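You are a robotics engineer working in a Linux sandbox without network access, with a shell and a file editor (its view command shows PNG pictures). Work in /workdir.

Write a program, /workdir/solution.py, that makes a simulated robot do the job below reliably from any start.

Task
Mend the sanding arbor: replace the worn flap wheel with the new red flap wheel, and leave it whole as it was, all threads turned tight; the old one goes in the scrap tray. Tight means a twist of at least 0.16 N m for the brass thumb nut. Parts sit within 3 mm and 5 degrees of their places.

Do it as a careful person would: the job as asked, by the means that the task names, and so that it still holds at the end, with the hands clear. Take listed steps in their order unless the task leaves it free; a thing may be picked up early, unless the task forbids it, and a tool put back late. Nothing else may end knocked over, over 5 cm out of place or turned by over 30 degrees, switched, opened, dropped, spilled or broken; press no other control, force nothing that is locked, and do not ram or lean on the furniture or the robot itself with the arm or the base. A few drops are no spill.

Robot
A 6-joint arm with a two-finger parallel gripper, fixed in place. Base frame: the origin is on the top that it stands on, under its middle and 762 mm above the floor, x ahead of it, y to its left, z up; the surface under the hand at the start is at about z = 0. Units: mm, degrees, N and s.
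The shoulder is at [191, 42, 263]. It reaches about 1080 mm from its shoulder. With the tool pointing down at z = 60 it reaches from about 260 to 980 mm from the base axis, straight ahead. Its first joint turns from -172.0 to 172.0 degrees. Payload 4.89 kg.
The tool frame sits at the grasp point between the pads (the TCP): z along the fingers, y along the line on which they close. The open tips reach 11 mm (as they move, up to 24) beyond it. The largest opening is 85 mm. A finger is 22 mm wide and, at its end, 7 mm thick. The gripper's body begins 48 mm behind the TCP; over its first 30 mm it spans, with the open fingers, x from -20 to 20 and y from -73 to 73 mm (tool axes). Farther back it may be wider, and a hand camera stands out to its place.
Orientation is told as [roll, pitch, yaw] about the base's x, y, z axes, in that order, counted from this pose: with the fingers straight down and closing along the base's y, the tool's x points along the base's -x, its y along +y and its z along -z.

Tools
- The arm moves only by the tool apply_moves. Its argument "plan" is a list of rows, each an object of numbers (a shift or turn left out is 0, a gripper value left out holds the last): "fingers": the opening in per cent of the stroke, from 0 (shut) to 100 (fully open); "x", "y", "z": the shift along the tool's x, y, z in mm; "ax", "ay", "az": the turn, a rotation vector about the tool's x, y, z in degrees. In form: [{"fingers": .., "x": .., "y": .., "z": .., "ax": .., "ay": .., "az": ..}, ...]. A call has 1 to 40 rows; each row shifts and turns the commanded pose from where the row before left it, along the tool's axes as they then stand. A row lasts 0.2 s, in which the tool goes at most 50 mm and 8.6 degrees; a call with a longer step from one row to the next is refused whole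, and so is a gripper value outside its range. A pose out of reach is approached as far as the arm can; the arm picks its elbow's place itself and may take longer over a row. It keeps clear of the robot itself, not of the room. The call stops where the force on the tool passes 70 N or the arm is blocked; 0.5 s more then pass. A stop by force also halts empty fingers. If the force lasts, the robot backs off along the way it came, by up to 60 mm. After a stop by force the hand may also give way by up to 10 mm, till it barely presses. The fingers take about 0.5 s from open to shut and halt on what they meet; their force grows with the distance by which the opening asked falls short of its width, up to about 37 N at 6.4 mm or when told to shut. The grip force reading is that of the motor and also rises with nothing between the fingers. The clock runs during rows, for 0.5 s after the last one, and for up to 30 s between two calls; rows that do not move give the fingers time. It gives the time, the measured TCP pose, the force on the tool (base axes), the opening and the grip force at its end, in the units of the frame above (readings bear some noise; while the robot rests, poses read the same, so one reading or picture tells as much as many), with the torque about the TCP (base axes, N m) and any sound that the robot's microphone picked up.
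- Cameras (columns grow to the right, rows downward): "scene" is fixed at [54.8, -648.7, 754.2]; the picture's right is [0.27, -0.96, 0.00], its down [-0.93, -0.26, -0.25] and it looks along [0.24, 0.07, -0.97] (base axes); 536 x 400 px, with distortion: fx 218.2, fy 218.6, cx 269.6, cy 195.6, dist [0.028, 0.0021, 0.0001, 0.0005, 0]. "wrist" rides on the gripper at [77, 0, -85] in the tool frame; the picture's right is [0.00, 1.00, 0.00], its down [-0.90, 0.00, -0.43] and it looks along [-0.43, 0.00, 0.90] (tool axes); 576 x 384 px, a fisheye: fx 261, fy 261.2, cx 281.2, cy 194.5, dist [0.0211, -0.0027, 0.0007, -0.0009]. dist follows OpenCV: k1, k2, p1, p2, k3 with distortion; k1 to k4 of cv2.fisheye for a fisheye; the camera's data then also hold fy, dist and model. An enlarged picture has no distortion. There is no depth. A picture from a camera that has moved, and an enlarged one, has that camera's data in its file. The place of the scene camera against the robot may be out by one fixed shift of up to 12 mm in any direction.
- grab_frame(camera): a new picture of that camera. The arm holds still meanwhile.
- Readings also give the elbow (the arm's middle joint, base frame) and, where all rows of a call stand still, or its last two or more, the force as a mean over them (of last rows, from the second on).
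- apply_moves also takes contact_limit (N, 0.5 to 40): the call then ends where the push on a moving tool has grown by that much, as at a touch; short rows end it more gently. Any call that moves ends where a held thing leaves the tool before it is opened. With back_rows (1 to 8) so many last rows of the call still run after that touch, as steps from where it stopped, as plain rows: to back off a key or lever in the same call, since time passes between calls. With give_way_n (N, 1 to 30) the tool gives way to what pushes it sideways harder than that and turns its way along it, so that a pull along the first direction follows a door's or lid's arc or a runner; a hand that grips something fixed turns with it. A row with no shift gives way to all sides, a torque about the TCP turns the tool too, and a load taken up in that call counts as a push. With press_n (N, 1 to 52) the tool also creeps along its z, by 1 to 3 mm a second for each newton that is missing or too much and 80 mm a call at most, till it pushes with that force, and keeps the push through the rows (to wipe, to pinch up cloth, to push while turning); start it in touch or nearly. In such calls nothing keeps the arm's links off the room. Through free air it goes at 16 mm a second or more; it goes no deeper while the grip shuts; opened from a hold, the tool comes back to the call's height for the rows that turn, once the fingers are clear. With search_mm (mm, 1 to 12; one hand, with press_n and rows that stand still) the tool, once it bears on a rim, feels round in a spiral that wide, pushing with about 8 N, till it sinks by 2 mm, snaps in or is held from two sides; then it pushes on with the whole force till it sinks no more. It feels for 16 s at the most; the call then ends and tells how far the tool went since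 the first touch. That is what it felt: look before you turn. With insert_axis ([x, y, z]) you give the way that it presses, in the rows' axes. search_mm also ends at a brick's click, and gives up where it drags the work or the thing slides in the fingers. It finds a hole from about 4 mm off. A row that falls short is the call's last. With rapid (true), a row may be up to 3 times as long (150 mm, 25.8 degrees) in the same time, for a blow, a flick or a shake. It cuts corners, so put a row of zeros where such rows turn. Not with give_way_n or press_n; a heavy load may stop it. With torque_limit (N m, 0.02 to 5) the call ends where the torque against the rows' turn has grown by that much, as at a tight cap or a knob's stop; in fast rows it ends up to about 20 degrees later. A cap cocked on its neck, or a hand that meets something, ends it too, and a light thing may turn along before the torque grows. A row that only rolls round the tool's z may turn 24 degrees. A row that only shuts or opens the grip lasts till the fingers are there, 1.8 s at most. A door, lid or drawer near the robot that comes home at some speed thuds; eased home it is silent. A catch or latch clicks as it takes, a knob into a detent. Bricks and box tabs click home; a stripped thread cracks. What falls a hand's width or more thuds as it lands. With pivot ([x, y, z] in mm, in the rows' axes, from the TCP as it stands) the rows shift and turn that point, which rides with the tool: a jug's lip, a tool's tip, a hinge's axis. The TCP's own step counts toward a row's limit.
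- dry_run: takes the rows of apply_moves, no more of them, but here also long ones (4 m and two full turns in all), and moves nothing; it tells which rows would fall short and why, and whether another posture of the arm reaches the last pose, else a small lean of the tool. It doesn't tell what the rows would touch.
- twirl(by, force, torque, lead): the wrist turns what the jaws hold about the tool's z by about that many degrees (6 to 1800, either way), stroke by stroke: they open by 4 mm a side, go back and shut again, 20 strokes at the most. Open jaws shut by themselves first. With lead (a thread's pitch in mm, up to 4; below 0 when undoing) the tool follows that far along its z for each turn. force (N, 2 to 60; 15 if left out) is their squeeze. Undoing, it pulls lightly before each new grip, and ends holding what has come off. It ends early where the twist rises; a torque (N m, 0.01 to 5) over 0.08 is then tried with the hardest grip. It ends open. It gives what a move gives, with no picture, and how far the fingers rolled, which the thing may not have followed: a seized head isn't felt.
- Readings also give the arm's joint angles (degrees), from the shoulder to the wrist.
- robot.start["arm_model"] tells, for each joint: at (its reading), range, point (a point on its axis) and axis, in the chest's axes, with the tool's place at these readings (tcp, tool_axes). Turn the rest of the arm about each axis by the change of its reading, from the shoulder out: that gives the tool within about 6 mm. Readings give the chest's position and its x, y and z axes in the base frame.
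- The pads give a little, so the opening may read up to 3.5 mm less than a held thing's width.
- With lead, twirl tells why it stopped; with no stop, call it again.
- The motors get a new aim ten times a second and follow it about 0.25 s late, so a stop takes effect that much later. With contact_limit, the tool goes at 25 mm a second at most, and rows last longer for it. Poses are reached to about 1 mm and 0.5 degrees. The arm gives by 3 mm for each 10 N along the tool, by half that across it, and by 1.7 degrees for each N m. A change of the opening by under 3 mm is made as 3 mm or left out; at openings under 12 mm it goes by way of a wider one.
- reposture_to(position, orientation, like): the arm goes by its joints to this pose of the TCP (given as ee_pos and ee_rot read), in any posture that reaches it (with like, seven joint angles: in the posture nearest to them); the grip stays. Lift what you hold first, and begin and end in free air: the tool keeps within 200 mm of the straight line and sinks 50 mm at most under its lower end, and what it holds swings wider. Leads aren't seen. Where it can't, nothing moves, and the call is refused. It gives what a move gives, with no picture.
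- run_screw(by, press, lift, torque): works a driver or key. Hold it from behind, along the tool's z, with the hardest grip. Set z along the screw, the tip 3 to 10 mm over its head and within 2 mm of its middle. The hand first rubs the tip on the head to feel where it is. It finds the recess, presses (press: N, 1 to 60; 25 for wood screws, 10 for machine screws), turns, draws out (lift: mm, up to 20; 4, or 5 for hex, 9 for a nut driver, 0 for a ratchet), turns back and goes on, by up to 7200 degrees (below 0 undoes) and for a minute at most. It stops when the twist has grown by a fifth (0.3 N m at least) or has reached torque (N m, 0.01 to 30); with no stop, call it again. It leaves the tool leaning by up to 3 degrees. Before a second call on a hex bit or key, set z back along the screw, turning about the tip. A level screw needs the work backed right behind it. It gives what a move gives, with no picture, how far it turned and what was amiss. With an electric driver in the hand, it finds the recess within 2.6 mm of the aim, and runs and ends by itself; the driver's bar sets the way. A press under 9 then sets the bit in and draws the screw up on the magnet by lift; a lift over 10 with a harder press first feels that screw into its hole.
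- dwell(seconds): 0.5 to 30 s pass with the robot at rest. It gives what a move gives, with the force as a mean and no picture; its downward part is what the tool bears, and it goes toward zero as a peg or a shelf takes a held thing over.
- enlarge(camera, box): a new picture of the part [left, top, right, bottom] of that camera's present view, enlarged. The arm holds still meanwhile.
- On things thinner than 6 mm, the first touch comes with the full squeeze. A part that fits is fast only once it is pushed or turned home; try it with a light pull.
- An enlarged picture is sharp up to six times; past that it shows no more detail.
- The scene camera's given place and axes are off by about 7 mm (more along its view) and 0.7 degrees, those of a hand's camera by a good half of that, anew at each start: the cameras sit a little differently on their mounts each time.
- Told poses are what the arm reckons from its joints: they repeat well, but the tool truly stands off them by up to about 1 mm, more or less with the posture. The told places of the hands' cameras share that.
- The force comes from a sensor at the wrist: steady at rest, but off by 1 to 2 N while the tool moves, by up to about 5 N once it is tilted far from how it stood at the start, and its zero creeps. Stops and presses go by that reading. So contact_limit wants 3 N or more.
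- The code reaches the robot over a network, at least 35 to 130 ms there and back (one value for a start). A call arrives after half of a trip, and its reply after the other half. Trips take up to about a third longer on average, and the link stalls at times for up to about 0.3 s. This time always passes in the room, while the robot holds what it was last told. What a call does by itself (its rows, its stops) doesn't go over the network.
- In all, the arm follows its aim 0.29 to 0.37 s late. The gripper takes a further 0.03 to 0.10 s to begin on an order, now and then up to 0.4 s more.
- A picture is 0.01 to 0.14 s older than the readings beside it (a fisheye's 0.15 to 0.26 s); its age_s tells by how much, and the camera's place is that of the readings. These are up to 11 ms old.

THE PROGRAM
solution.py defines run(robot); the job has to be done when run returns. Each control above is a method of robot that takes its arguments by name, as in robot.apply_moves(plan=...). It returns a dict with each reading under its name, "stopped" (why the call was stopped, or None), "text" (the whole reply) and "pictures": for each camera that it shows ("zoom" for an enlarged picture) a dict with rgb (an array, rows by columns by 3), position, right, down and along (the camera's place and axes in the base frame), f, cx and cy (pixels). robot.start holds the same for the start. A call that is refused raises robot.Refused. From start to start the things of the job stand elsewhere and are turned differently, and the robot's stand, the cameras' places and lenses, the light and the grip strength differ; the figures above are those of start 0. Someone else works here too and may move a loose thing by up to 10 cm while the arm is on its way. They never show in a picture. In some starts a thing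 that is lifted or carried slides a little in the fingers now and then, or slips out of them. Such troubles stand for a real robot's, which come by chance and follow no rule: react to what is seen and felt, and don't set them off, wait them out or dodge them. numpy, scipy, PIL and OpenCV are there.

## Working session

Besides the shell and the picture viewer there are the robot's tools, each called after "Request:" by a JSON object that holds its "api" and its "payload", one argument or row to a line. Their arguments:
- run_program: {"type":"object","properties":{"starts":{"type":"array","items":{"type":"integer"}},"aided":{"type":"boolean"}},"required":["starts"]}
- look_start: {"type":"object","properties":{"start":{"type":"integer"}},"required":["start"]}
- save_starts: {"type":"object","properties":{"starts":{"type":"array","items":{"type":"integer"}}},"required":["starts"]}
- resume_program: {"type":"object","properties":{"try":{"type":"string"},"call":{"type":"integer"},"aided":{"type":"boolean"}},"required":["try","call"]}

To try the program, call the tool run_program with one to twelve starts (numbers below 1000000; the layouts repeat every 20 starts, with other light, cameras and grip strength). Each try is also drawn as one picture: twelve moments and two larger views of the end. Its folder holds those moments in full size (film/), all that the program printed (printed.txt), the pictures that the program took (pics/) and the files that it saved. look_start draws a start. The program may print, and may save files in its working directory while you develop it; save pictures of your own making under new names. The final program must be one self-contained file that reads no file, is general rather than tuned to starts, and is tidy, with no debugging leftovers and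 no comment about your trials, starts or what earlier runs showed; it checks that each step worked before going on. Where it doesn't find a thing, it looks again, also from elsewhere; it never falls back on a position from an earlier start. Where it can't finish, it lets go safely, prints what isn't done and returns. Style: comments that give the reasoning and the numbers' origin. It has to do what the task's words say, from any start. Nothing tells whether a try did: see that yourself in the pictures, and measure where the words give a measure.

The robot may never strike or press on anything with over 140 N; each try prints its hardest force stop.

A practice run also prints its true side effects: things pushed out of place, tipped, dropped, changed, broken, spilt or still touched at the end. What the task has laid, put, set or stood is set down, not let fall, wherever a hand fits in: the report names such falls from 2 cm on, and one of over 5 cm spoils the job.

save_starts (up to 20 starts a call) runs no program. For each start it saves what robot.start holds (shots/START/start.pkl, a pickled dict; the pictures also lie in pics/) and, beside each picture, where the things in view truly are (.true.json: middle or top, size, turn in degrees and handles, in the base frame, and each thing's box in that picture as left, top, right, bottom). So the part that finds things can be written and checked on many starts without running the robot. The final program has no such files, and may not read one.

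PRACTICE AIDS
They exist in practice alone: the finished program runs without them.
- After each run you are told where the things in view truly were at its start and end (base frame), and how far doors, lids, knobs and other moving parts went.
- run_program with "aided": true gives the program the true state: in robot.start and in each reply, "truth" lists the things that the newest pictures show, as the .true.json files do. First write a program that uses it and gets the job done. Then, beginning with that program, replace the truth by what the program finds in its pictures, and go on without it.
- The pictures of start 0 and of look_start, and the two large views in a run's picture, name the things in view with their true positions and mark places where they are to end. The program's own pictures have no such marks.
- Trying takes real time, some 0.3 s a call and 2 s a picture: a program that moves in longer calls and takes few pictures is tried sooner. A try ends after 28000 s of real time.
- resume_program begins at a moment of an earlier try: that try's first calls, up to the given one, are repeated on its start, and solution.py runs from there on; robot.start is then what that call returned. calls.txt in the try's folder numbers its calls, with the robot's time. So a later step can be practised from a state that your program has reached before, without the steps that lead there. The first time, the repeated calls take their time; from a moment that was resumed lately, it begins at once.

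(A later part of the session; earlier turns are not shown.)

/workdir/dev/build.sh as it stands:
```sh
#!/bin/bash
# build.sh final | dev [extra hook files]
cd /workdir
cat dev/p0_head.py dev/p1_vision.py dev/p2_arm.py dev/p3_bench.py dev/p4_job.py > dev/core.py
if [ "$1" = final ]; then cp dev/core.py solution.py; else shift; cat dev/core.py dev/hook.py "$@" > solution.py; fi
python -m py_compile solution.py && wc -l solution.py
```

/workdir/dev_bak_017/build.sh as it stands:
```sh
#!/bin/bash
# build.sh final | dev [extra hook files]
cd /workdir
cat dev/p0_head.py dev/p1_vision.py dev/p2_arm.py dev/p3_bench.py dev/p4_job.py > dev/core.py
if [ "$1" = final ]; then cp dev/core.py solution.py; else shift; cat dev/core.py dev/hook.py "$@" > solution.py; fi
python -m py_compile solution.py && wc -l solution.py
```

```bash
cd /workdir; sed -n 900,1240p solution.py
```

```text
            view, guess = next(self.surveys(), None) or self.arm.look(), self.bench
            chart = Chart(view, at_height(guess.middle, MAT_TOP), 500, 3)
            patches = chart.blobs(chart.green(), 30000)
            if not patches:
                return False
            middle, sides, heading = cv2.minAreaRect(patches[0][:, :2].astype(np.float32))
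            bench = self.bench = Bench(at_height(middle, 0), heading + 90 * (sides[0] > sides[1]), np.sort(sides) / 2)
            if gap(bench.middle, guess.middle) > 30 or abs(wrap(bench.yaw - guess.yaw)) > 10:
                continue
            bench.hue = np.median(chart.hue[chart.green() & bench.on_mat(chart.points)], 0)
            return self.tray_in(view) or any(map(self.tray_in, self.surveys(SURVEYS[1:])))
        return False

    def tray_in(self, view):
        """Whether the view shows the orange tray; its place is noted."""
        chart = Chart(view, at_height(self.bench.middle, (MAT_TOP + TRAY_RIM) / 2), 500, 3)
        for patch in chart.blobs(self.bench.coloured(chart, TRAY_HUE, 0.24), 6000):
            middle, sides, _ = cv2.minAreaRect(patch[:, :2].astype(np.float32))
            if np.abs(np.array(sides) - 2 * TRAY_HALF).max() < 40:
                self.bench.tray = at_height(middle, 0)
                return True
        return False

    def find_tray(self):
        if not any(map(self.tray_in, self.surveys())):
            raise Setback("the tray doesn't show")

    def find_arbor(self):
        """Find the brass nut on the arbor, and use it to learn how the camera truly sits on the hand."""
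        arm, bench = self.arm, self.bench
        for view in self.surveys(SURVEYS * 2):
            chart = Chart(view, at_height(bench.middle, NUT.seat + NUT.height), 400, 2)
            for patch in chart.blobs(bench.coloured(chart, NUT.hue, 0.38) & bench.on_mat(chart.points), 200)[:3]:
                guess = Pose(at_height(patch.mean(0), NUT.seat))
                guess = find_level(NUT, arm.look(guess.at(NUT.height), 50), guess, 15, standing(NUT.seat, 3))
                if guess.score < SEEN:
                    continue
                guess = Pose(at_height(guess.foot, NUT.seat))
                views = self.views_round(guess.at(NUT.height))
                mount, pose, miss = calibrate(NUT, views, guess)
                if len(views) > 4 and pose.score > CLEARLY and miss < 0.8:
                    arm.mount, bench.arbor = mount, at_height(pose.foot, 0)
                    self.where = {part: Pose(at_height(pose.foot, part.seat)) for part in self.stack}
                    self.first_views = list(self.surveys(SURVEYS[1::-1]))
                    return
                break
        raise GiveUp("the arbor with its brass nut wasn't found")

    def views_round(self, point):
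        """Views for calibration. Far and near, steep and slanting ones tell the camera's tilt from its shift,
        those from both sides tell its roll, and the half turn tells all these from the point's own place."""
        views = []
        for roll, *offset in ((0, 0, 100, 130), (0, 0, -100, 130), (0, 0, 0, 130), (0, 60, 0, 45), (0, 0, 0, 45),
                              (180, 0, 0, 45), (180, 0, 0, 130)):
            axes = hand_down(self.bench.yaw + roll)
            with contextlib.suppress(Setback):
                self.travel(point - axes @ offset, axes)
                views.append(self.arm.look(point, 30))
        return views

    # ------------------------------------------------------------ finding a part

    def stack_top(self):
        """Height of the broad top of what is on the arbor: a wheel, or the spindle's collar."""
        return FLANGE.seat if {WORN, RED} & set(self.stack) else SPINDLE.seat

    def on_spindle(self, pose):
        return gap(pose.foot, self.bench.arbor) < 5 and pose.foot[2] > HOLDER_TOP + 10 and abs(pose.axis[2]) > 0.94

    def has_colour(self, part, pose, view):
        """Whether a ring on the part has its colour. Parts differ by 0.8 or more; mirrored orange adds up to 0.4."""
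        facing = swing(UP, view.eye - part.middle(pose))
        points = part.middle(pose) + circle(0.62 * part.radius, 30, part.height / 2) @ facing.T
        colours = cv2.remap(view.rgb, view.project(points)[None].astype(np.float32), None, cv2.INTER_LINEAR)[0]
        return np.linalg.norm(np.median(hues(colours), 0) - self.bench.hue - part.hue) < 0.6

    def floors(self, part, pose):
        """Heights of what is under the part."""
        if self.on_spindle(pose):
            return np.array([part.seat if part is NUT else min(part.seat, self.stack_top())])
        return self.bench.floor(part.middle(pose) + circle(0.9 * part.radius, 8))

    def doubt(self, part, pose):
        """No part sinks into what is under it, and one off the spindle seldom lies above that."""
        above = part.lowest(pose) - self.floors(part, pose)
        if above.max() < -3:
            return -0.03 * (above.max() + 3)
        return 0 if self.on_spindle(pose) or np.abs(above).min() <= 3 else 0.04

    def close_look(self, part, middle, views):
        """Add a slanting view of a point: some 40 degrees from the views so far, and not hidden by the arbor."""
        arm, bench, height = self.arm, self.bench, CLEAR + 15
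        rise, options = height - arm.eye[2] - middle[2], []
        for count, slant in enumerate(SLANTS):
            axes = hand_down(bench.yaw + 180 * (slant[0] > 0))
            x, y, _ = bench.local(middle - axes @ arm.eye) + rise * np.r_[slant, 0]
            spot = arm.nearest(bench.place(min(x, bench.half[0] - 60), y, height), axes)
            sight = spot + axes @ arm.eye - middle
            merit = min([angle(sight, view.eye - middle) for view in views] + [42]) - 1.5 * count
            if gap(middle, bench.arbor) > 15:
                line = middle + np.linspace(25 / rise, 0.6, 12)[:, None] * sight
                merit -= max(part.radius - bench.clearance(line, None, self.stack_top()), 0)
            options.append((merit - 0.01 * gap(spot, arm.tcp), spot, axes))
        for _, spot, axes in sorted(options, key=lambda option: -option[0]):
            with contextlib.suppress(Setback):
                self.travel(spot, axes, opening=85)
                return views.append(arm.look(middle, part.radius + 35))
        raise Setback("no view of that place")

    def inspect(self, part, middle):
        """The likeliest pose of the part near a point, from two views, or from four where two leave doubt."""
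        views = []
        for reach in (35, 20):
            for _ in range(2):
                self.close_look(part, middle, views)
            pose = find_any(part, views, middle, reach, lambda pose: self.doubt(part, pose))
            pose.score *= any(self.has_colour(part, pose, view) for view in views)
            middle = part.middle(pose)
            if not FAINTLY < pose.score < CLEARLY:
                break
        return pose

    def landing(self, part, points):
        """The first of some ever lower points at which the part's middle could rest, on the arbor or beside it."""
        off = np.linalg.norm((points - self.bench.arbor)[:, :2], axis=1)
        tops = np.select([off < 12, off < 33], [max(part.seat, self.stack_top()), self.stack_top()],
                         self.bench.floor(points))
        return points[np.argmax(points[:, 2] < np.maximum(tops + 0.6 * part.height, points[-1, 2] + 1))]

    def below(self, part, spot):
        return self.landing(part, at_height(spot, 0) + np.arange(150, 0, -2)[:, None] * UP)

    def candidates(self, part, view):
        """Spots of the part's colour. Grey shows poorly, so for that, in a view taken before, spots that changed."""
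        bench, mounted = self.bench, part in self.stack
        level = at_height(bench.middle, (part.seat if mounted else MAT_TOP) + 0.7 * part.height)
        chart = Chart(view, level, 600, 2)
        mask = bench.coloured(chart, part.hue, 0.3 if part in (RED, NUT) else 0.13)
        for first in self.first_views:
            if part not in (RED, NUT) and gap(view.eye, first.eye) < 5:
                ratio = np.log((chart.rgb + 12.0) / (Chart(first, level, 600, 2).rgb + 12.0))
                changed = np.linalg.norm(ratio - np.median(ratio[chart.seen], 0), axis=-1) > 0.25
                mask = changed & bench.near(chart.points) & ~bench.coloured(chart, 0, 0.12)
        spots = [patch.mean(0) for patch in chart.blobs(mask, 0.5 * part.radius ** 2)]
        if not mounted:
            shares = (np.arange(150, 0, -2)[:, None] - view.eye[2]) / (level[2] - view.eye[2])
            spots = [self.landing(part, view.eye + shares * (spot - view.eye)) for spot in spots]
        others = [other.middle(pose) for other, pose in self.where.items() if other is not part]
        last = self.where[part].foot if part in self.where else bench.middle
        return sorted(spots, key=lambda spot: gap(spot, last) + 300 * any(gap(spot, other) < 20 for other in others))

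    def guesses(self, part):
        """Where the part last was, then wherever it seems to show, then all round its last place."""
        last = part.middle(self.where[part]) if part in self.where else self.bench.middle
        tried = [last] if part in self.where else []
        yield from list(tried)
        for view in self.surveys():
            fresh = [spot for spot in self.candidates(part, view)
                     if all(np.linalg.norm(spot - other) > 22 for other in tried)][:3]
            tried += fresh
            yield from fresh
        for spot in last + np.vstack([circle(55, 6), circle(110, 12)]):
            if self.bench.near(spot):
                yield self.below(part, spot)

    def locate(self, part):
        """The part's pose. If it is on the arbor, that also tells where the arbor now stands.

        The search runs twice, as the part may be moved meanwhile; the second time, a poorer fit will do.
        """
        for enough in (SEEN, 0.75 * SEEN):
            for guess in self.guesses(part):
                with contextlib.suppress(Setback):
                    pose = self.inspect(part, guess)
                    if pose.score > enough:
                        if part in self.stack and pose.tilt < 3 and abs(pose.foot[2] - part.seat) < 3:
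                            self.bench.arbor = at_height(pose.foot, 0)
                        self.where[part] = self.rested(part, pose)
                        return self.where[part]
        raise GiveUp(f"the {part.name} wasn't found")

    def rested(self, part, pose):
        """A part that rests on a known face has that face's height, which beats what the pictures give."""
        errors = self.floors(part, pose) - part.lowest(pose)
        error = errors[np.abs(errors).argmin()]
        return Pose(pose.foot + UP * error * (abs(error) < 3.5 or errors.min() > 0), pose.axis, pose.score)

    def confirm(self, part, pose, reach):
        """The pose, corrected by a look from where the hand is; its height and tilt are kept."""
        view = self.arm.look(part.middle(pose), part.radius + 14)

        def belief(trial):
            return np.r_[np.degrees(trial.axis - pose.axis), trial.foot[2] - pose.foot[2]] / 0.3

        seen = find_level(part, view, pose, reach, belief)
        if seen.score < self.enough(pose):
            raise Setback(f"the {part.name} is no longer where it was")
        return seen

    def recheck(self, part, pose, reach):
        """Like confirm; but a part that was missed and then found in the same place is merely hidden from here."""
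        try:
            return self.confirm(part, pose, reach)
        except Setback:
            if any(np.linalg.norm(pose.foot - spot) < 4 for spot in self.missed):
                return pose
            self.missed.append(pose.foot)
            raise

    @staticmethod
    def enough(pose):
        """The score that a single look must reach; a part on its side shows fewer lines."""
        return SEEN if abs(pose.axis[2]) > 0.7 else 0.6 * SEEN

    def measure_in_hand(self):
        """Where the held part is in the tool's axes; it may have slid down since the last look."""
        arm, part = self.arm, self.held
        last = self.in_hand.carried_by(arm.tcp, arm.axes)
        view = arm.look(part.middle(last), part.radius + 12)

        def fit(slid):
            guess = Pose(last.foot - slid * UP, last.axis)

            def belief(pose):
                # The pads centre the part and square it; along and about them it is free to slide.
                x, _, z = (part.middle(pose) - part.middle(guess)) @ arm.axes
                y = (part.middle(pose) - arm.tcp) @ arm.axes[:, 1]
                return np.r_[x / 4, y / 0.7, z / 1.2, np.degrees(pose.axis - last.axis) @ arm.axes / [4, 1.5, 4]]

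            return find_level(part, view, guess, 10, belief)

        # One view tells depth only by the part's size, so each depth gets a fit; a slide has to score better.
        pose = max(map(fit, (0, 3, 6, 10, 14, 18)), key=lambda pose: pose.score + 0.004 * pose.foot[2])
        if pose.score < self.enough(last):
            raise Setback(f"the {part.name} doesn't sit in the fingers as it should")
        self.in_hand = pose.seen_from(arm.tcp, arm.axes)

    # ------------------------------------------------------------ picking up and setting down

    def clutter(self, part, view, centre, half):
        """A tree of the points that other things cover: those that the view shows on the mat, and the known parts."""
        points = self.bench.clutter(view, centre, half, None if part is self.held else part.corners(self.where[part]))
        known = [other.middle(pose) + circle(other.radius, 24) for other, pose in self.where.items()
                 if other is not part and other not in self.stack]
        return cKDTree(np.vstack([points, *known])[:, :2])

    def room(self, tcp, axes, opening, clutter):
        """The hand's clearance in a pose, up to the 12 mm that are enough."""
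        points = tcp + hand_points(round(opening)) @ axes.T
        if (points[:, 2] - MAT_TOP * self.bench.on_mat(points)).min() < -0.5:
            return -1000
        return min(self.bench.clearance(points, clutter, self.stack_top()), 12)

    def choose(self, options):
        """The best of some (merit, tcp, axes, ...) that the arm can come down to."""
        arm = self.arm
        arm.withdraw(CLEAR)
        for merit, tcp, axes, *rest in sorted(options, key=lambda option: -option[0]):
            joints = arm.posture(tcp, axes) if merit > -500 else None
            if joints is None:
                continue
            # The housings of the wrist's joints reach out by 70 mm.
            wrist = arm.chain(joints)[0][4:6]
            if wrist[:, 2].min() < 100 or self.bench.clearance(wrist, None, self.stack_top()) < 80:
                continue
            if arm.posture(tcp + 70 * UP, axes) is not None and arm.can(tcp, axes, CLEAR):
                return tcp, axes, *rest
        raise Setback("the hand has no way to get there")

    def grip_point(self, part, pose, axes):
        """The TCP and the width of a grip; the finger tips' lowest corner stays 1.5 mm above what the part is on."""
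        height, width, bite = part.grip_at(pose)
        tips = pose.at(height) + axes[:, 2] * bite
        under = max(part.lowest(pose), MAT_TOP * self.bench.on_mat(tips + circle(width / 2 + 16, 8)).any())
        tips[2] = max(tips[2], under + 1.5 + 11 * abs(axes[2, 0]))
        return tips - axes[:, 2] * tip_reach(width), width

    def look_round(self, part, pose):
        """The clutter round a part, seen from right above it."""
        bench, middle = self.bench, part.middle(pose)
        x, y, _ = bench.local(middle)
        with contextlib.suppress(Setback):
            self.travel(bench.place(min(x + 60, bench.half[0] - 60), y, CLEAR + 15), opening=85)
        return self.clutter(part, self.arm.look(), middle, 110)

    def plan_grip(self, part, pose, clutter):
        """A grip across the part, and if possible along its axis: the hand's axes, its opening and its room."""
        bench, options = self.bench, []
        heading = np.degrees(np.arctan2(pose.axis[1], pose.axis[0])) if abs(pose.axis[2]) < 0.98 else bench.yaw
        for yaw, pitch in itertools.product(heading + np.arange(0, 360, 10), range(PITCHES[0], 41, 4)):
            axes = hand_down(yaw, pitch)
            skew, lean = abs(90 - angle(axes[:, 1], pose.axis)), part.upright_pitch(pose.axis @ axes)
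            # On the way to a standing flange's hub, a slanting finger's corner would catch its disc.
            if skew > 15 or (part.grip_at(pose) == FLANGE.grip and abs(lean) > 5):
                continue
            tcp, width = self.grip_point(part, pose, axes)
            tried = sum(abs(wrap(2 * (yaw - other))) < 50 for other in self.blocked_yaws)
            cost = 0.02 * abs(wrap(yaw - bench.yaw)) + 1.2 * skew + 0.05 * abs(pitch) + 15 * tried
            # Best is a grip that can go straight to the arbor; next, one that the hand can set upright.
            cost += 0.3 * min(abs(lean), 6) + 5 * (abs(lean) > 5) + 0.3 * abs(lean - np.clip(lean, -30, 55))
            # The fingers need room all the way as they shut, or they would take the tray's wall along.
            rooms = [self.room(tcp, axes, width + slack, clutter) for slack in (0, 9, 18)]
            for slack, room in ((9, min(rooms[:2])), (18, min(rooms))):
                options.append((0.6 * room + 10 * min(room, 0) + 0.6 * slack - cost, tcp, axes, width + slack, room))
        return self.choose(options)[1:]

    def nudge(self, part, pose, clutter):
        """Draw a part out of a tight spot by 20 mm, with the shut fingers bearing lightly on its top."""
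        arm, middle = self.arm, part.middle(pose)
        way = max(circle(20, 16), key=lambda way: self.bench.clearance(middle + [way], clutter, self.stack_top()))
        options = []
        for yaw, share in itertools.product(self.bench.yaw + np.arange(-90, 91, 15), (0, 0.2, 0.4)):
            tcp = at_height(middle + share * way, part.highest(pose) + tip_reach(0))
            options.append((self.room(tcp, hand_down(yaw), 0, clutter) - 8 * share, tcp, hand_down(yaw)))
        tcp, axes = self.choose(options)
        self.travel(at_height(tcp, CLEAR), axes, opening=0)
        arm.move(tcp + 6 * UP, step=10, contact_limit=5)
        if arm.move(tcp - 12 * UP, step=1.5, contact_limit=3):
            arm.move(arm.tcp + way, step=2.5, press_n=4)
        arm.rise(CLEAR)
        self.blocked_yaws = []

    def lower_hand(self, part, tcp):
        """Go down gently. If the fingers meet something, back off and remember not to come that way again."""
        arm = self.arm
        if arm.move(tcp, step=10, contact_limit=6) and arm.tcp[2] > tcp[2] + 2:
            self.blocked_yaws.append(yaw_of(arm.axes))
            arm.rise(CLEAR)
            raise Setback(f"the fingers met something on the way down to the {part.name}")

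    def reach_for(self, part, pose, axes, opening):
        """Bring the open fingers round the part, looking just above it and again down there, in case it is moved."""
        arm = self.arm
        tcp, _ = self.grip_point(part, pose, axes)
        self.travel(at_height(tcp, CLEAR - 4), axes, opening=opening)
        if part.highest(pose) + 55 < CLEAR:
            self.lower_hand(part, at_height(tcp, part.highest(pose) + 45))
        pose = self.recheck(part, pose, 12)
        tcp, _ = self.grip_point(part, pose, axes)
        arm.settle(at_height(tcp, arm.tcp[2]))
        self.lower_hand(part, tcp)
```

```bash
cd /workdir; sed -n 1240,1531p solution.py
```

```text
        self.lower_hand(part, tcp)
        return self.recheck(part, pose, 4)

    def pick(self, part, pose):
        arm, mounted = self.arm, self.on_spindle(pose)
        axes, opening = hand_down(self.bench.yaw), part.grip[1] + 18
        if not mounted or pose.tilt > 90:
            # The tray is light: a part that fell beside it may have shifted it.
            if part in self.fallen and self.bench.in_tray(pose.foot, -60):
                self.find_tray()
            clutter = self.look_round(part, pose)
            axes, opening, room = self.plan_grip(part, pose, clutter)
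            if not mounted and (room < -1 or len(self.blocked_yaws) > 1):
                self.nudge(part, pose, clutter)
                raise Setback(f"the {part.name} lay in a tight spot")
        pose = self.reach_for(part, pose, axes, opening)
        if mounted and part is NUT and pose.tilt < 90:
            pose = self.unscrew(pose)
        else:
            arm.shut()
        # The pads give by up to 3.5 mm; 2 mm more than a skew part takes would be something else between them.
        local = pose.seen_from(arm.tcp, arm.axes)
        excess = arm.opening - self.grip_point(part, pose, axes)[1]
        if not -4 < excess < 2 + 0.7 * part.height * abs(local.axis[1]):
            self.blocked_yaws.append(yaw_of(axes))
            raise Setback(f"the fingers closed to {arm.opening} mm, not on the {part.name} alone")
        # The pads centre the part; if they got down to its width, they have squared it too.
        self.held, arm.laden, self.blocked_yaws, self.missed = part, True, [], []
        self.in_hand = part.around(part.middle(local) * [1, 0, 1], local.axis * [1, excess > 1, 1])
        self.stack = [other for other in self.stack if other is not part]
        if mounted and part.lowest(pose) < SPINDLE_TIP + 3:
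            if self.sticks(SPINDLE_TIP + 6 - part.lowest(pose)):
                raise Setback(f"the {part.name} sticks on the spindle")
        elif not mounted:
            arm.rise(arm.tcp[2] + 15)
            self.measure_in_hand()

    def set_down(self, spots, merits, clutter):
        """Set the held part down, by feel and as upright as the hand can turn it, at the best of some spots."""
        arm, bench, part = self.arm, self.bench, self.held
        best = np.clip(part.upright_pitch(self.in_hand.axis), *PITCHES)
        options = []
        for yaw, pitch in itertools.product(bench.yaw + np.arange(-180, 180, 30),
                                            np.unique(np.clip(best + np.array([-30, -12, -5, 0, 5, 12]), *PITCHES))):
            axes = hand_down(yaw, pitch)
            hanging = self.in_hand.carried_by(np.zeros(3), axes)
            # A pitched finger's corner may touch the mat a few mm before the part does.
            lowest = min(part.lowest(hanging), (hand_points(round(arm.opening)) @ axes[2]).min())
            tilt = part.off_upright(hanging)
            cost = 0.6 * tilt + 25 * (tilt > TIPPING) + part.lowest(hanging) - lowest
            cost += 0.01 * abs(wrap(yaw - yaw_of(arm.axes)))
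            for spot, merit in zip(spots, merits):
                tcp = at_height(spot - part.middle(hanging), bench.floor(spot) - lowest)
                room = self.room(tcp, axes, arm.opening + 12, clutter)
                if room > 0:
                    options.append((merit + 2 * room - cost, tcp, axes))
        goal, axes = self.choose(options)
        self.travel(goal + 42 * UP, axes)
        # A part that slid in the fingers touches down early; a wheel or the tray's rim stands 30 mm high.
        if arm.move(goal + 8 * UP, step=10, contact_limit=5) and arm.tcp[2] > goal[2] + 25:
            self.overview = None
            raise Setback(f"something is in the way of the {part.name}")
        arm.move(goal - 7 * UP, step=1.5, contact_limit=4)
        if part is FLANGE and pitched(axes) and self.in_hand.carried_by(arm.tcp, axes).tilt > TIPPING:
            # The flange can't lie on its side. Drawn back with its rim pressed on the mat (9 mm make some 17 N),
            # it rolls a quarter turn at most in the pads, over its tipping point.
            arm.move(arm.tcp - 9 * UP - 30 * unit(at_height(axes[:, 2], 0)), step=1.5, contact_limit=25)
        self.release()

    def release(self):
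        """Open by 6 mm a side and get clear."""
        arm, part = self.arm, self.held
        if part:
            self.where[part], self.held = self.in_hand.carried_by(arm.tcp, arm.axes), None
            self.fallen.discard(part)
        arm.open(arm.opening + 12)
        arm.withdraw(CLEAR)

    def park(self):
        """Set the held part on a free spot of the mat, near the arbor and rather on the robot's side."""
        bench, part = self.bench, self.held
        clutter = self.clutter(part, self.overview or self.survey(), bench.middle, 380)
        spots = np.array([bench.place(x, y, 0) for x in np.arange(45 - bench.half[0], bench.half[0] - 60, 15)
                          for y in np.arange(45 - bench.half[1], bench.half[1] - 45, 15)])
        room = np.minimum.reduce([clutter.query(spots[:, :2])[0],
                                  box_distance(bench.local(spots, bench.arbor), HOLDER_HALF),
                                  box_distance(bench.local(spots, bench.tray), TRAY_HALF)])
        # A part that the hand can't stand upright may roll, and its next grip is a slanting one.
        wanted = 40 if PITCHES[0] < part.upright_pitch(self.in_hand.axis) < 60 else 75
        merits = np.minimum(room - part.radius - wanted, 0) - 0.1 * np.linalg.norm(spots - bench.arbor, axis=1)
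        merits -= 0.03 * np.linalg.norm(spots, axis=1) + 0.05 * np.abs(bench.local(spots)[:, 0])
        # The best few spots and ever fewer of the rest, in case the arm can't reach the best with a pitched hand.
        best = np.argsort(-merits)[np.unique(np.geomspace(1, len(spots) / 2, 32).astype(int)) - 1]
        self.set_down(spots[best], merits[best] - merits.max(), clutter)

    def scrap(self):
        """Set the held wheel in the tray, as near its middle as the arm reaches."""
        offsets = np.array([[x, y, 0] for x in range(-24, 25, 8) for y in range(-24, 25, 8)])
        self.set_down(self.bench.tray + offsets @ self.bench.axes.T, -0.15 * np.linalg.norm(offsets, axis=1), None)

    def mount(self):
        """Slip the held part over the spindle and down to its seat; the nut, onto its thread and tight."""
        arm, bench, part, below = self.arm, self.bench, self.held, self.stack[-1]
        axes = hand_down(bench.yaw)
        # With the hand 50 mm short of it, the arbor shows beside the held part.
        self.travel(at_height(bench.arbor, CLEAR) - 50 * axes[:, 0], axes)
        self.measure_in_hand()
        try:
            bench.arbor = at_height(self.confirm(below, Pose(at_height(bench.arbor, below.seat)), 12).foot, 0)
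        except Setback:
            self.survey()
            self.park()
            self.locate(below)
            raise
        lean = angle(self.in_hand.axis, -UP)
        if lean > 6:
            return self.park()
        if lean > 1.5:
            axes = swing(axes @ self.in_hand.axis, UP) @ axes
        hanging = axes @ self.in_hand.foot
        arm.settle(at_height(bench.arbor, SPINDLE_TIP + 5) - hanging, axes)
        if part is NUT:
            return self.screw_on(SPINDLE_TIP - hanging[2])
        seated = part.seat - hanging[2]
        for _ in range(3):
            arm.move(at_height(arm.tcp, seated - 5), step=2.5, contact_limit=6)
            if arm.tcp[2] < seated + 2.5:
                return self.release()
            arm.rows([{}] * 5, press_n=8, search_mm=4)
            # This far down it is on the spindle, even if it slid in the fingers; a look will tell if it is home.
            if arm.tcp[2] < seated + 12:
                return self.release()
        raise Setback(f"the {part.name} doesn't go down the spindle")

    # ------------------------------------------------------------ the thread

    def sticks(self, lift):
        """Lift what is held, gently: the holder weighs 24 N and would come along. True if it doesn't follow."""
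        return self.arm.move(self.arm.tcp + lift * UP, step=1.5 if lift < 10 else 5, contact_limit=10)

    def unscrew(self, pose):
        """Turn the nut up to the spindle's tip; ends holding it, free of the thread."""
        arm, height = self.arm, pose.foot[2]
        above = arm.tcp[2] - height
        for _ in range(16):
            if height < SPINDLE_TIP - 0.3:
                by = np.clip((SPINDLE_TIP - height) * 360 / PITCH, 120, 720)
                height += arm.twirl(-by, force=45, lead=-PITCH) * PITCH / 360
                continue
            if not arm.laden:
                arm.settle(at_height(self.bench.arbor, SPINDLE_TIP + above))
            arm.shut()
            held = Pose(at_height(self.bench.arbor, arm.tcp[2] - above)).seen_from(arm.tcp, arm.axes)
            if not self.sticks(7):
                return held.carried_by(arm.tcp, arm.axes)
            height -= 0.6
        raise Setback("the nut doesn't come off its thread")

    def screw_on(self, touch):
        """Start the nut without letting go, for it would fall if the thread hadn't caught; then run it down."""
        arm = self.arm
        arm.move(at_height(arm.tcp, touch - 5), step=1.5, contact_limit=5)
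        arm.rows([{"az": min(150, 168 - arm.joints[6]) / 10}] * 10, press_n=5)
        arm.aim = hand_down(yaw_of(arm.axes))
        if not self.sticks(8):
            raise Setback("the nut didn't catch the thread")
        self.where[NUT], self.held = Pose(at_height(self.bench.arbor, NUT.seat)), None
        self.fallen.discard(NUT)
        self.run_down()

    def run_down(self):
        arm = self.arm
        for _ in range(8):
            arm.twirl(720, force=30, lead=PITCH, torque=0.17)
            if arm.stopped:
                break
        self.release()

    def is_tight(self):
        """Twist the seated nut with the hardest grip, 3 degrees at a time, till it bears well over 0.16 N m."""
        arm = self.arm
        self.reach_for(NUT, self.where[NUT], hand_down(self.bench.yaw), NUT.grip[1] + 18)
        zero, borne = arm.moment, [0, 0]
        arm.shut()
        while len(borne) < 14 and min(borne[-2:]) < 0.2:
            arm.rows([{"az": 1}] * 3 + [{}] * 2)
            borne.append(arm.moment - zero)
        return np.mean(borne[-2:]) > 0.18

    # ------------------------------------------------------------ the steps

    def recover(self):
        """After a setback: note where a lost part would have fallen, and get the hand empty and clear."""
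        arm, part = self.arm, self.held
        if part and not arm.laden:
            self.where[part] = part.around(self.below(part, self.in_hand.carried_by(arm.tcp, arm.axes).foot), UP)
            self.fallen.add(part)
            self.held = None
        # A part that doesn't follow the hand is held by the arbor, so it can be let go.
        if not self.held or (arm.tcp[2] < CLEAR - 10 and self.sticks(CLEAR - arm.tcp[2])):
            return self.release()
        self.park()

    def persist(self, attempt, tries, failure):
        """Repeat an attempt until it says that all is done, with a recovery after each setback."""
        troubled = False
        for _ in range(tries):
            try:
                if troubled:
                    self.recover()
                troubled = False
                if attempt():
                    return
            except (Setback, self.robot.Refused) as trouble:
                print(f"{trouble}; looking again")
                troubled = True
        raise GiveUp(failure)

    def bring(self, part, arrived, deliver):
        """Fetch a part until it is seen in its place. One that sits askew in the hand is first set down upright."""
        def attempt():
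            pose = self.locate(part)
            if arrived(part, pose):
                return True
            self.pick(part, pose)
            if abs(part.upright_pitch(self.in_hand.axis)) < 6:
                deliver()
            else:
                self.park()
            return False

        self.persist(attempt, 24, f"the {part.name} couldn't be put in its place")

    def aside(self, part, pose):
        return part.lowest(pose) < MAT_TOP + 6 and not self.bench.in_tray(pose.foot)

    def scrapped(self, part, pose):
        """A part that fell into its place is still taken up and set down properly."""
        self.find_tray()
        lying = part.off_upright(pose) < 8 and part.lowest(pose) < TRAY_FLOOR + 5
        return self.bench.in_tray(pose.foot, 0.6 * part.radius) and lying and part not in self.fallen

    def seated(self, part, pose):
        if self.on_spindle(pose) and pose.tilt < 4 and abs(pose.foot[2] - part.seat) < 2 and part not in self.fallen:
            self.stack += [part] * (part not in self.stack)
            return True
        return False

    def tighten(self):
        def attempt():
            self.bring(NUT, self.seated, self.mount)
            if self.is_tight():
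                self.release()
                return True
            self.run_down()
            return False

        self.persist(attempt, 5, "the nut doesn't get tight")

    def check(self):
        """A last look at both ends of the job; the hand then stays high above them."""
        self.bring(WORN, self.scrapped, self.scrap)
        if not self.seated(NUT, self.locate(NUT)):
            self.tighten()
        self.arm.rise(260)

    def steps(self):
        return [("find the mat and the tray", self.find_bench),
                ("find the arbor", self.find_arbor),
                ("take off the nut", lambda: self.bring(NUT, self.aside, self.park)),
                ("take off the flange", lambda: self.bring(FLANGE, self.aside, self.park)),
                ("put the worn wheel in the tray", lambda: self.bring(WORN, self.scrapped, self.scrap)),
                ("put on the red wheel", lambda: self.bring(RED, self.seated, self.mount)),
                ("put on the flange", lambda: self.bring(FLANGE, self.seated, self.mount)),
                ("put on the nut and turn it tight", self.tighten),
                ("check the whole", self.check)]


def run(robot):
    job = Job(robot)
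    steps = job.steps()
    try:
        while steps:
            steps[0][1]()
            steps.pop(0)
        print("The arbor has the red wheel, its nut is tight, and the worn wheel lies in the tray.")
    except Exception as trouble:
        # Whatever the trouble, a held part is set down and the hand gets clear.
        print(f"Stopped: {trouble}. Not done: {', '.join(name for name, _ in steps)}.")
        for _ in range(3):
            with contextlib.suppress(Setback, robot.Refused):
                return job.recover()
```

```bash
cd /workdir; cat dev/h_stress.py; dev/build.sh dev dev/h_stress.py
```

```text
# ---- dev: toss parts again and again, and fetch them upright to a free spot
import random as _rnd
def print(*a, **k):
    if 'file' in k: _print(*a, **k)
    else: _print('PRINT', *a, file=_LOG, flush=True)
_plan = Job.plan_grip
def _plan_grip(s, part, pose, clutter):
    r = _plan(s, part, pose, clutter); _log('    GRIP', part.name, 'yaw %.0f' % yaw_of(r[0]), 'pitch %.0f' % np.degrees(np.arcsin(r[0][2, 0])), 'open', r[1], 'room %.1f' % r[2]); return r
Job.plan_grip = _plan_grip
def _toss(s, r):
    arm, b, part = s.arm, s.bench, s.held
    mode = r.choice(_MODES)
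    s.arm.withdraw(CLEAR)
    way = np.zeros(3); low = False
    if mode == 'flip':
        axes = hand_down(b.yaw + 180, r.uniform(55, 75)); spot = b.arbor + b.axes @ [r.uniform(70, 110), r.uniform(-60, 100), r.uniform(165, 171)]
    elif mode in ('edge', 'fling'):
        axes = hand_down(b.yaw + r.uniform(-60, 60)); spot = b.arbor + ring(r.uniform(8, 75), r.uniform(0, 6.28), 175)
        if mode == 'fling': way = ring(40, r.uniform(0, 6.28), 0) @ axes
    elif mode == 'rim':
        axes = hand_down(b.yaw + r.uniform(-60, 60)); spot = b.tray + b.axes @ [r.uniform(-85, 85), r.uniform(50, 95), 150]
    elif mode == 'blue':
        axes = hand_down(b.yaw + r.uniform(-60, 60)); spot = b.arbor + b.axes @ [-45, 190, 0] + ring(r.uniform(25, 50), r.uniform(-2, 2) + np.radians(b.yaw), 130)
    elif mode == 'side':
        axes = hand_down(b.yaw + 180 + r.uniform(-50, 50), 70); spot = b.arbor + b.axes @ [r.uniform(60, 90), r.uniform(-120, 60), 150]
    s.travel(spot, axes)
    row = dict(zip('xyz', map(float, way)))
    _log('TOSS', mode, part.name)
    arm.rows([dict(row, fingers=min(100., (arm.opening + 15) / .85)), row, {}, {}, {'fingers': 0}, {}, {}, {}])
_MODES = ['flip', 'edge', 'fling', 'rim', 'rim', 'blue', 'side']
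def _steps(s):
    def good(part, pose): return part.off_upright(pose) < 5 and s.aside(part, pose) and part not in s.fallen
    def cycle():
        r = _rnd.Random(int(s.bench.arbor[0] * 1000 + s.bench.arbor[1] * 100))
        for part in (NUT, FLANGE, FLANGE, RED, WORN, FLANGE, NUT, FLANGE):
            done = []
            def deliver():
                if done: return s.park()
                done.append(_S['t']); _toss(s, r)
            s.bring(part, lambda part, pose: bool(done) and good(part, pose), deliver)
            s.survey()
            _log('CYCLE', part.name, '%.0f s' % (_S['t'] - done[0]), *[_true(n)[5:] for n in ('scrap tray', 'blue flap wheel', 'arbor holder')])
    return [('bench', s.find_bench), ('arbor', s.find_arbor), ('cycle', cycle)]
Job.steps = _steps
1641 solution.py
```

Request:
{"api": "run_program", "payload": {
  "starts": [101,104,112,114,118,107,116,119],
  "aided": true
}}

```text
start 101: the program ran to its end; ended at 1591 s after 969 calls; force stops 0; side effects: wheel flange was dropped, not set down; picture: runs/034_start101/film.png
truly, at the start (base frame, mm): red flap wheel middle [255.0, -381.0, 27.0], turned 31.0 degrees; clamping flange middle [195.0, -620.0, 111.0], turned -90.0 degrees; brass thumb nut middle [195.0, -620.0, 125.0], turned -90.0 degrees; worn flap wheel middle [195.0, -620.0, 89.0], turned -90.0 degrees; scrap tray top [195.0, -825.0, 16.0], turned -90.0 degrees; arbor holder middle [195.0, -620.0, 69.0], turned -90.0 degrees; blue flap wheel middle [150.0, -430.0, 27.0], turned -90.0 degrees; flap wheel board middle [250.0, -620.0, 15.0], turned -90.0 degrees
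truly, at the end (base frame, mm): red flap wheel middle [311.0, -643.0, 27.0], turned 23.0 degrees; clamping flange middle [236.0, -508.0, 19.0], turned -174.0 degrees; brass thumb nut middle [136.0, -512.0, 20.0], turned -48.0 degrees; worn flap wheel middle [326.0, -377.0, 27.0], turned -115.0 degrees; scrap tray top [195.0, -825.0, 16.0], turned -90.0 degrees; arbor holder middle [195.0, -620.0, 69.0], turned -90.0 degrees; flap wheel board middle [250.0, -620.0, 15.0], turned -90.0 degrees; blue flap wheel middle [150.0, -431.0, 27.0], turned -90.0 degrees; flap wheel leaflet middle [497.0, -627.0, 143.0], turned -91.0 degrees; scrap tray middle [195.0, -825.0, 30.0], turned -90.0 degrees
truly, parts that move: extraction switch turns from 0 (shut) to 90 (open) degrees: 0 at the start, 0 to 0 on the way, 0 at the end; drill power switch turns from 0 (shut) to 90 (open) degrees: 0 at the start, 0 to 0 on the way, 0 at the end

start 104: the program ran to its end; ended at 1166 s after 785 calls; force stops 0; side effects: wheel nut was dropped, not set down; wheel flange was dropped, not set down; picture: runs/034_start104/film.png
truly, at the start (base frame, mm): red flap wheel middle [316.0, -450.0, 27.0], turned 103.0 degrees; clamping flange middle [195.0, -670.0, 111.0], turned -90.0 degrees; brass thumb nut middle [195.0, -670.0, 125.0], turned -90.0 degrees; worn flap wheel middle [195.0, -670.0, 89.0], turned -90.0 degrees; scrap tray top [195.0, -875.0, 16.0], turned -90.0 degrees; blue flap wheel middle [150.0, -480.0, 27.0], turned -90.0 degrees; arbor holder middle [195.0, -670.0, 69.0], turned -90.0 degrees
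truly, at the end (base frame, mm): red flap wheel middle [325.0, -425.0, 27.0], turned -12.0 degrees; clamping flange middle [223.0, -560.0, 19.0], turned 158.0 degrees; brass thumb nut middle [313.0, -560.0, 20.0], turned 94.0 degrees; worn flap wheel middle [313.0, -725.0, 27.0], turned 112.0 degrees; scrap tray top [195.0, -875.0, 16.0], turned -90.0 degrees; arbor holder middle [195.0, -670.0, 69.0], turned -90.0 degrees; flap wheel board middle [250.0, -670.0, 15.0], turned -90.0 degrees; blue flap wheel middle [150.0, -480.0, 27.0], turned -90.0 degrees; flap wheel leaflet middle [489.0, -670.0, 143.0], turned -90.0 degrees; scrap tray middle [195.0, -875.0, 30.0], turned -90.0 degrees
truly, parts that move: extraction switch turns from 0 (shut) to 90 (open) degrees: 0 at the start, 0 to 0 on the way, 0 at the end; drill power switch turns from 0 (shut) to 90 (open) degrees: 0 at the start, 0 to 0 on the way, 0 at the end

start 112: the program ran to its end; ended at 1167 s after 717 calls; force stops 0; side effects: wheel nut was dropped, not set down; wheel flange was dropped, not set down; picture: runs/034_start112/film.png
truly, at the start (base frame, mm): red flap wheel middle [3.0, -732.0, 27.0], turned 8.0 degrees; clamping flange middle [95.0, -720.0, 111.0], turned -90.0 degrees; brass thumb nut middle [95.0, -720.0, 125.0], turned -90.0 degrees; worn flap wheel middle [95.0, -720.0, 89.0], turned -90.0 degrees; scrap tray top [95.0, -925.0, 16.0], turned -90.0 degrees
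truly, at the end (base frame, mm): red flap wheel middle [229.0, -484.0, 27.0], turned -103.0 degrees; clamping flange middle [139.0, -598.0, 19.0], turned 180.0 degrees; brass thumb nut middle [38.0, -621.0, 20.0], turned -73.0 degrees; worn flap wheel middle [235.0, -784.0, 27.0], turned 19.0 degrees; scrap tray top [96.0, -927.0, 16.0], turned -90.0 degrees; arbor holder middle [95.0, -720.0, 69.0], turned -90.0 degrees; flap wheel board middle [150.0, -720.0, 15.0], turned -90.0 degrees; blue flap wheel middle [50.0, -530.0, 27.0], turned -90.0 degrees; flap wheel leaflet middle [389.0, -720.0, 143.0], turned -90.0 degrees; scrap tray middle [96.0, -927.0, 30.0], turned -90.0 degrees; plywood strip middle [451.0, -779.0, 576.0], turned -92.0 degrees
truly, parts that move: drill power switch turns from 0 (shut) to 90 (open) degrees: 0 at the start, 0 to 0 on the way, 0 at the end; extraction switch turns from 0 (shut) to 90 (open) degrees: 0 at the start, 0 to 0 on the way, 0 at the end

start 114: the program ran to its end; ended at 1306 s after 831 calls; force stops 0; side effects: wheel nut was dropped, not set down; wheel flange was dropped, not set down; wheel new was dropped, not set down; picture: runs/034_start114/film.png
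truly, at the start (base frame, mm): red flap wheel middle [210.0, -504.0, 27.0], turned -29.0 degrees; clamping flange middle [95.0, -670.0, 111.0], turned -90.0 degrees; brass thumb nut middle [95.0, -670.0, 125.0], turned -90.0 degrees; worn flap wheel middle [95.0, -670.0, 89.0], turned -90.0 degrees; scrap tray top [95.0, -875.0, 16.0], turned -90.0 degrees; blue flap wheel middle [50.0, -480.0, 27.0], turned -90.0 degrees; arbor holder middle [95.0, -670.0, 69.0], turned -90.0 degrees; flap wheel board middle [150.0, -670.0, 15.0], turned -90.0 degrees
truly, at the end (base frame, mm): red flap wheel middle [214.0, -609.0, 27.0], turned 149.0 degrees; clamping flange middle [63.0, -565.0, 19.0], turned 93.0 degrees; brass thumb nut middle [139.0, -549.0, 20.0], turned 157.0 degrees; worn flap wheel middle [229.0, -505.0, 27.0], turned -105.0 degrees; scrap tray top [94.0, -876.0, 16.0], turned -90.0 degrees; arbor holder middle [95.0, -669.0, 69.0], turned -90.0 degrees; flap wheel board middle [150.0, -670.0, 15.0], turned -90.0 degrees; blue flap wheel middle [50.0, -480.0, 27.0], turned -90.0 degrees; scrap tray middle [94.0, -876.0, 30.0], turned -90.0 degrees; flap wheel leaflet middle [395.0, -768.0, 143.0], turned -90.0 degrees
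truly, parts that move: extraction switch turns from 0 (shut) to 90 (open) degrees: 0 at the start, 0 to 0 on the way, 0 at the end; drill power switch turns from 0 (shut) to 90 (open) degrees: 0 at the start, 0 to 0 on the way, 0 at the end

start 118: the program ran to its end; ended at 1292 s after 745 calls; force stops 0; side effects: wheel flange was dropped, not set down; picture: runs/034_start118/film.png
truly, at the start (base frame, mm): red flap wheel middle [84.0, 552.0, 27.0], turned -122.0 degrees; clamping flange middle [265.0, 612.0, 111.0], turned 45.0 degrees; brass thumb nut middle [265.0, 612.0, 125.0], turned 45.0 degrees; worn flap wheel middle [265.0, 612.0, 89.0], turned 45.0 degrees; scrap tray top [410.0, 757.0, 16.0], turned 45.0 degrees
truly, at the end (base frame, mm): red flap wheel middle [0.0, 533.0, 27.0], turned -31.0 degrees; clamping flange middle [372.0, 628.0, 19.0], turned 137.0 degrees; brass thumb nut middle [202.0, 523.0, 20.0], turned 47.0 degrees; worn flap wheel middle [210.0, 726.0, 27.0], turned 50.0 degrees; scrap tray top [411.0, 757.0, 16.0], turned 45.0 degrees; arbor holder middle [265.0, 611.0, 69.0], turned 45.0 degrees; flap wheel board middle [227.0, 651.0, 15.0], turned 45.0 degrees; flap wheel leaflet middle [57.0, 820.0, 143.0], turned 45.0 degrees; blue flap wheel middle [163.0, 446.0, 27.0], turned 45.0 degrees; scrap tray middle [411.0, 757.0, 30.0], turned 45.0 degrees
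truly, parts that move: extraction switch turns from 0 (shut) to 90 (open) degrees: 0 at the start, 0 to 0 on the way, 0 at the end; drill power switch turns from 0 (shut) to 90 (open) degrees: 0 at the start, 0 to 0 on the way, 0 at the end

start 107: the program ran to its end; ended at 1456 s after 906 calls; force stops 0; side effects: wheel flange was dropped, not set down; wheel new was dropped, not set down; wheel nut was dropped, not set down; picture: runs/034_start107/film.png
truly, at the start (base frame, mm): red flap wheel middle [118.0, -619.0, 27.0], turned -179.0 degrees; clamping flange middle [195.0, -720.0, 111.0], turned -90.0 degrees; brass thumb nut middle [195.0, -720.0, 125.0], turned -90.0 degrees; worn flap wheel middle [195.0, -720.0, 89.0], turned -90.0 degrees; scrap tray top [195.0, -925.0, 16.0], turned -90.0 degrees
truly, at the end (base frame, mm): red flap wheel middle [327.0, -469.0, 27.0], turned 72.0 degrees; clamping flange middle [328.0, -723.0, 19.0], turned -54.0 degrees; brass thumb nut middle [254.0, -616.0, 20.0], turned -156.0 degrees; worn flap wheel middle [328.0, -661.0, 27.0], turned -34.0 degrees; scrap tray top [195.0, -936.0, 16.0], turned -90.0 degrees; arbor holder middle [195.0, -720.0, 69.0], turned -90.0 degrees; flap wheel board middle [250.0, -720.0, 15.0], turned -90.0 degrees; blue flap wheel middle [150.0, -530.0, 27.0], turned -90.0 degrees; flap wheel leaflet middle [489.0, -720.0, 143.0], turned -90.0 degrees; scrap tray middle [195.0, -936.0, 30.0], turned -90.0 degrees; plywood strip middle [560.0, -780.0, 576.0], turned -90.0 degrees
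truly, parts that move: drill power switch turns from 0 (shut) to 90 (open) degrees: 0 at the start, 0 to 0 on the way, 0 at the end; extraction switch turns from 0 (shut) to 90 (open) degrees: 0 at the start, 0 to 0 on the way, 0 at the end

start 116: the program ran to its end; ended at 1030 s after 653 calls; force stops 0; side effects: none; picture: runs/034_start116/film.png
truly, at the start (base frame, mm): red flap wheel middle [191.0, -467.0, 27.0], turned -156.0 degrees; clamping flange middle [195.0, -570.0, 111.0], turned -90.0 degrees; brass thumb nut middle [195.0, -570.0, 125.0], turned -90.0 degrees; worn flap wheel middle [195.0, -570.0, 89.0], turned -90.0 degrees; scrap tray top [195.0, -775.0, 16.0], turned -90.0 degrees; arbor holder middle [195.0, -570.0, 69.0], turned -90.0 degrees; scrap tray middle [195.0, -775.0, 30.0], turned -90.0 degrees; flap wheel board middle [250.0, -570.0, 15.0], turned -90.0 degrees; blue flap wheel middle [150.0, -380.0, 27.0], turned -90.0 degrees
truly, at the end (base frame, mm): red flap wheel middle [319.0, -334.0, 27.0], turned -27.0 degrees; clamping flange middle [293.0, -499.0, 19.0], turned -22.0 degrees; brass thumb nut middle [308.0, -589.0, 20.0], turned -75.0 degrees; worn flap wheel middle [203.0, -454.0, 27.0], turned -129.0 degrees; scrap tray top [198.0, -777.0, 16.0], turned -91.0 degrees; arbor holder middle [195.0, -569.0, 69.0], turned -90.0 degrees; flap wheel board middle [250.0, -570.0, 15.0], turned -90.0 degrees; blue flap wheel middle [150.0, -379.0, 27.0], turned -90.0 degrees; flap wheel leaflet middle [490.0, -570.0, 143.0], turned -90.0 degrees; scrap tray middle [198.0, -777.0, 30.0], turned -91.0 degrees
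truly, parts that move: extraction switch turns from 0 (shut) to 90 (open) degrees: 0 at the start, 0 to 0 on the way, 0 at the end; drill power switch turns from 0 (shut) to 90 (open) degrees: 0 at the start, 0 to 0 on the way, 0 at the end

start 119: the program ran to its end; ended at 1225 s after 692 calls; force stops 0; side effects: wheel flange was dropped, not set down; wheel nut was dropped, not set down; picture: runs/034_start119/film.png
truly, at the start (base frame, mm): red flap wheel middle [328.0, -578.0, 27.0], turned -3.0 degrees; clamping flange middle [245.0, -620.0, 111.0], turned -90.0 degrees; brass thumb nut middle [245.0, -620.0, 125.0], turned -90.0 degrees; worn flap wheel middle [245.0, -620.0, 89.0], turned -90.0 degrees; scrap tray top [245.0, -825.0, 16.0], turned -90.0 degrees; blue flap wheel middle [200.0, -430.0, 27.0], turned -90.0 degrees; arbor holder middle [245.0, -620.0, 69.0], turned -90.0 degrees; flap wheel board middle [300.0, -620.0, 15.0], turned -90.0 degrees; flap wheel leaflet middle [540.0, -620.0, 143.0], turned -90.0 degrees
truly, at the end (base frame, mm): red flap wheel middle [334.0, -513.0, 27.0], turned 169.0 degrees; clamping flange middle [343.0, -398.0, 19.0], turned 174.0 degrees; brass thumb nut middle [374.0, -711.0, 20.0], turned -106.0 degrees; worn flap wheel middle [380.0, -602.0, 27.0], turned -49.0 degrees; scrap tray top [245.0, -827.0, 16.0], turned -91.0 degrees; arbor holder middle [245.0, -620.0, 69.0], turned -90.0 degrees; flap wheel board middle [300.0, -620.0, 15.0], turned -90.0 degrees; flap wheel leaflet middle [540.0, -620.0, 143.0], turned -90.0 degrees; blue flap wheel middle [200.0, -430.0, 27.0], turned -90.0 degrees; scrap tray middle [245.0, -827.0, 30.0], turned -91.0 degrees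; plywood strip middle [599.0, -676.0, 576.0], turned -92.0 degrees
truly, parts that move: extraction switch turns from 0 (shut) to 90 (open) degrees: 0 at the start, 0 to 0 on the way, 0 at the end; drill power switch turns from 0 (shut) to 90 (open) degrees: 0 at the start, 0 to 0 on the way, 0 at the end; top bench drawer slides from 0 (shut) to 400 (open) mm: 0 at the start, 0 to 0 on the way, 0 at the end
```

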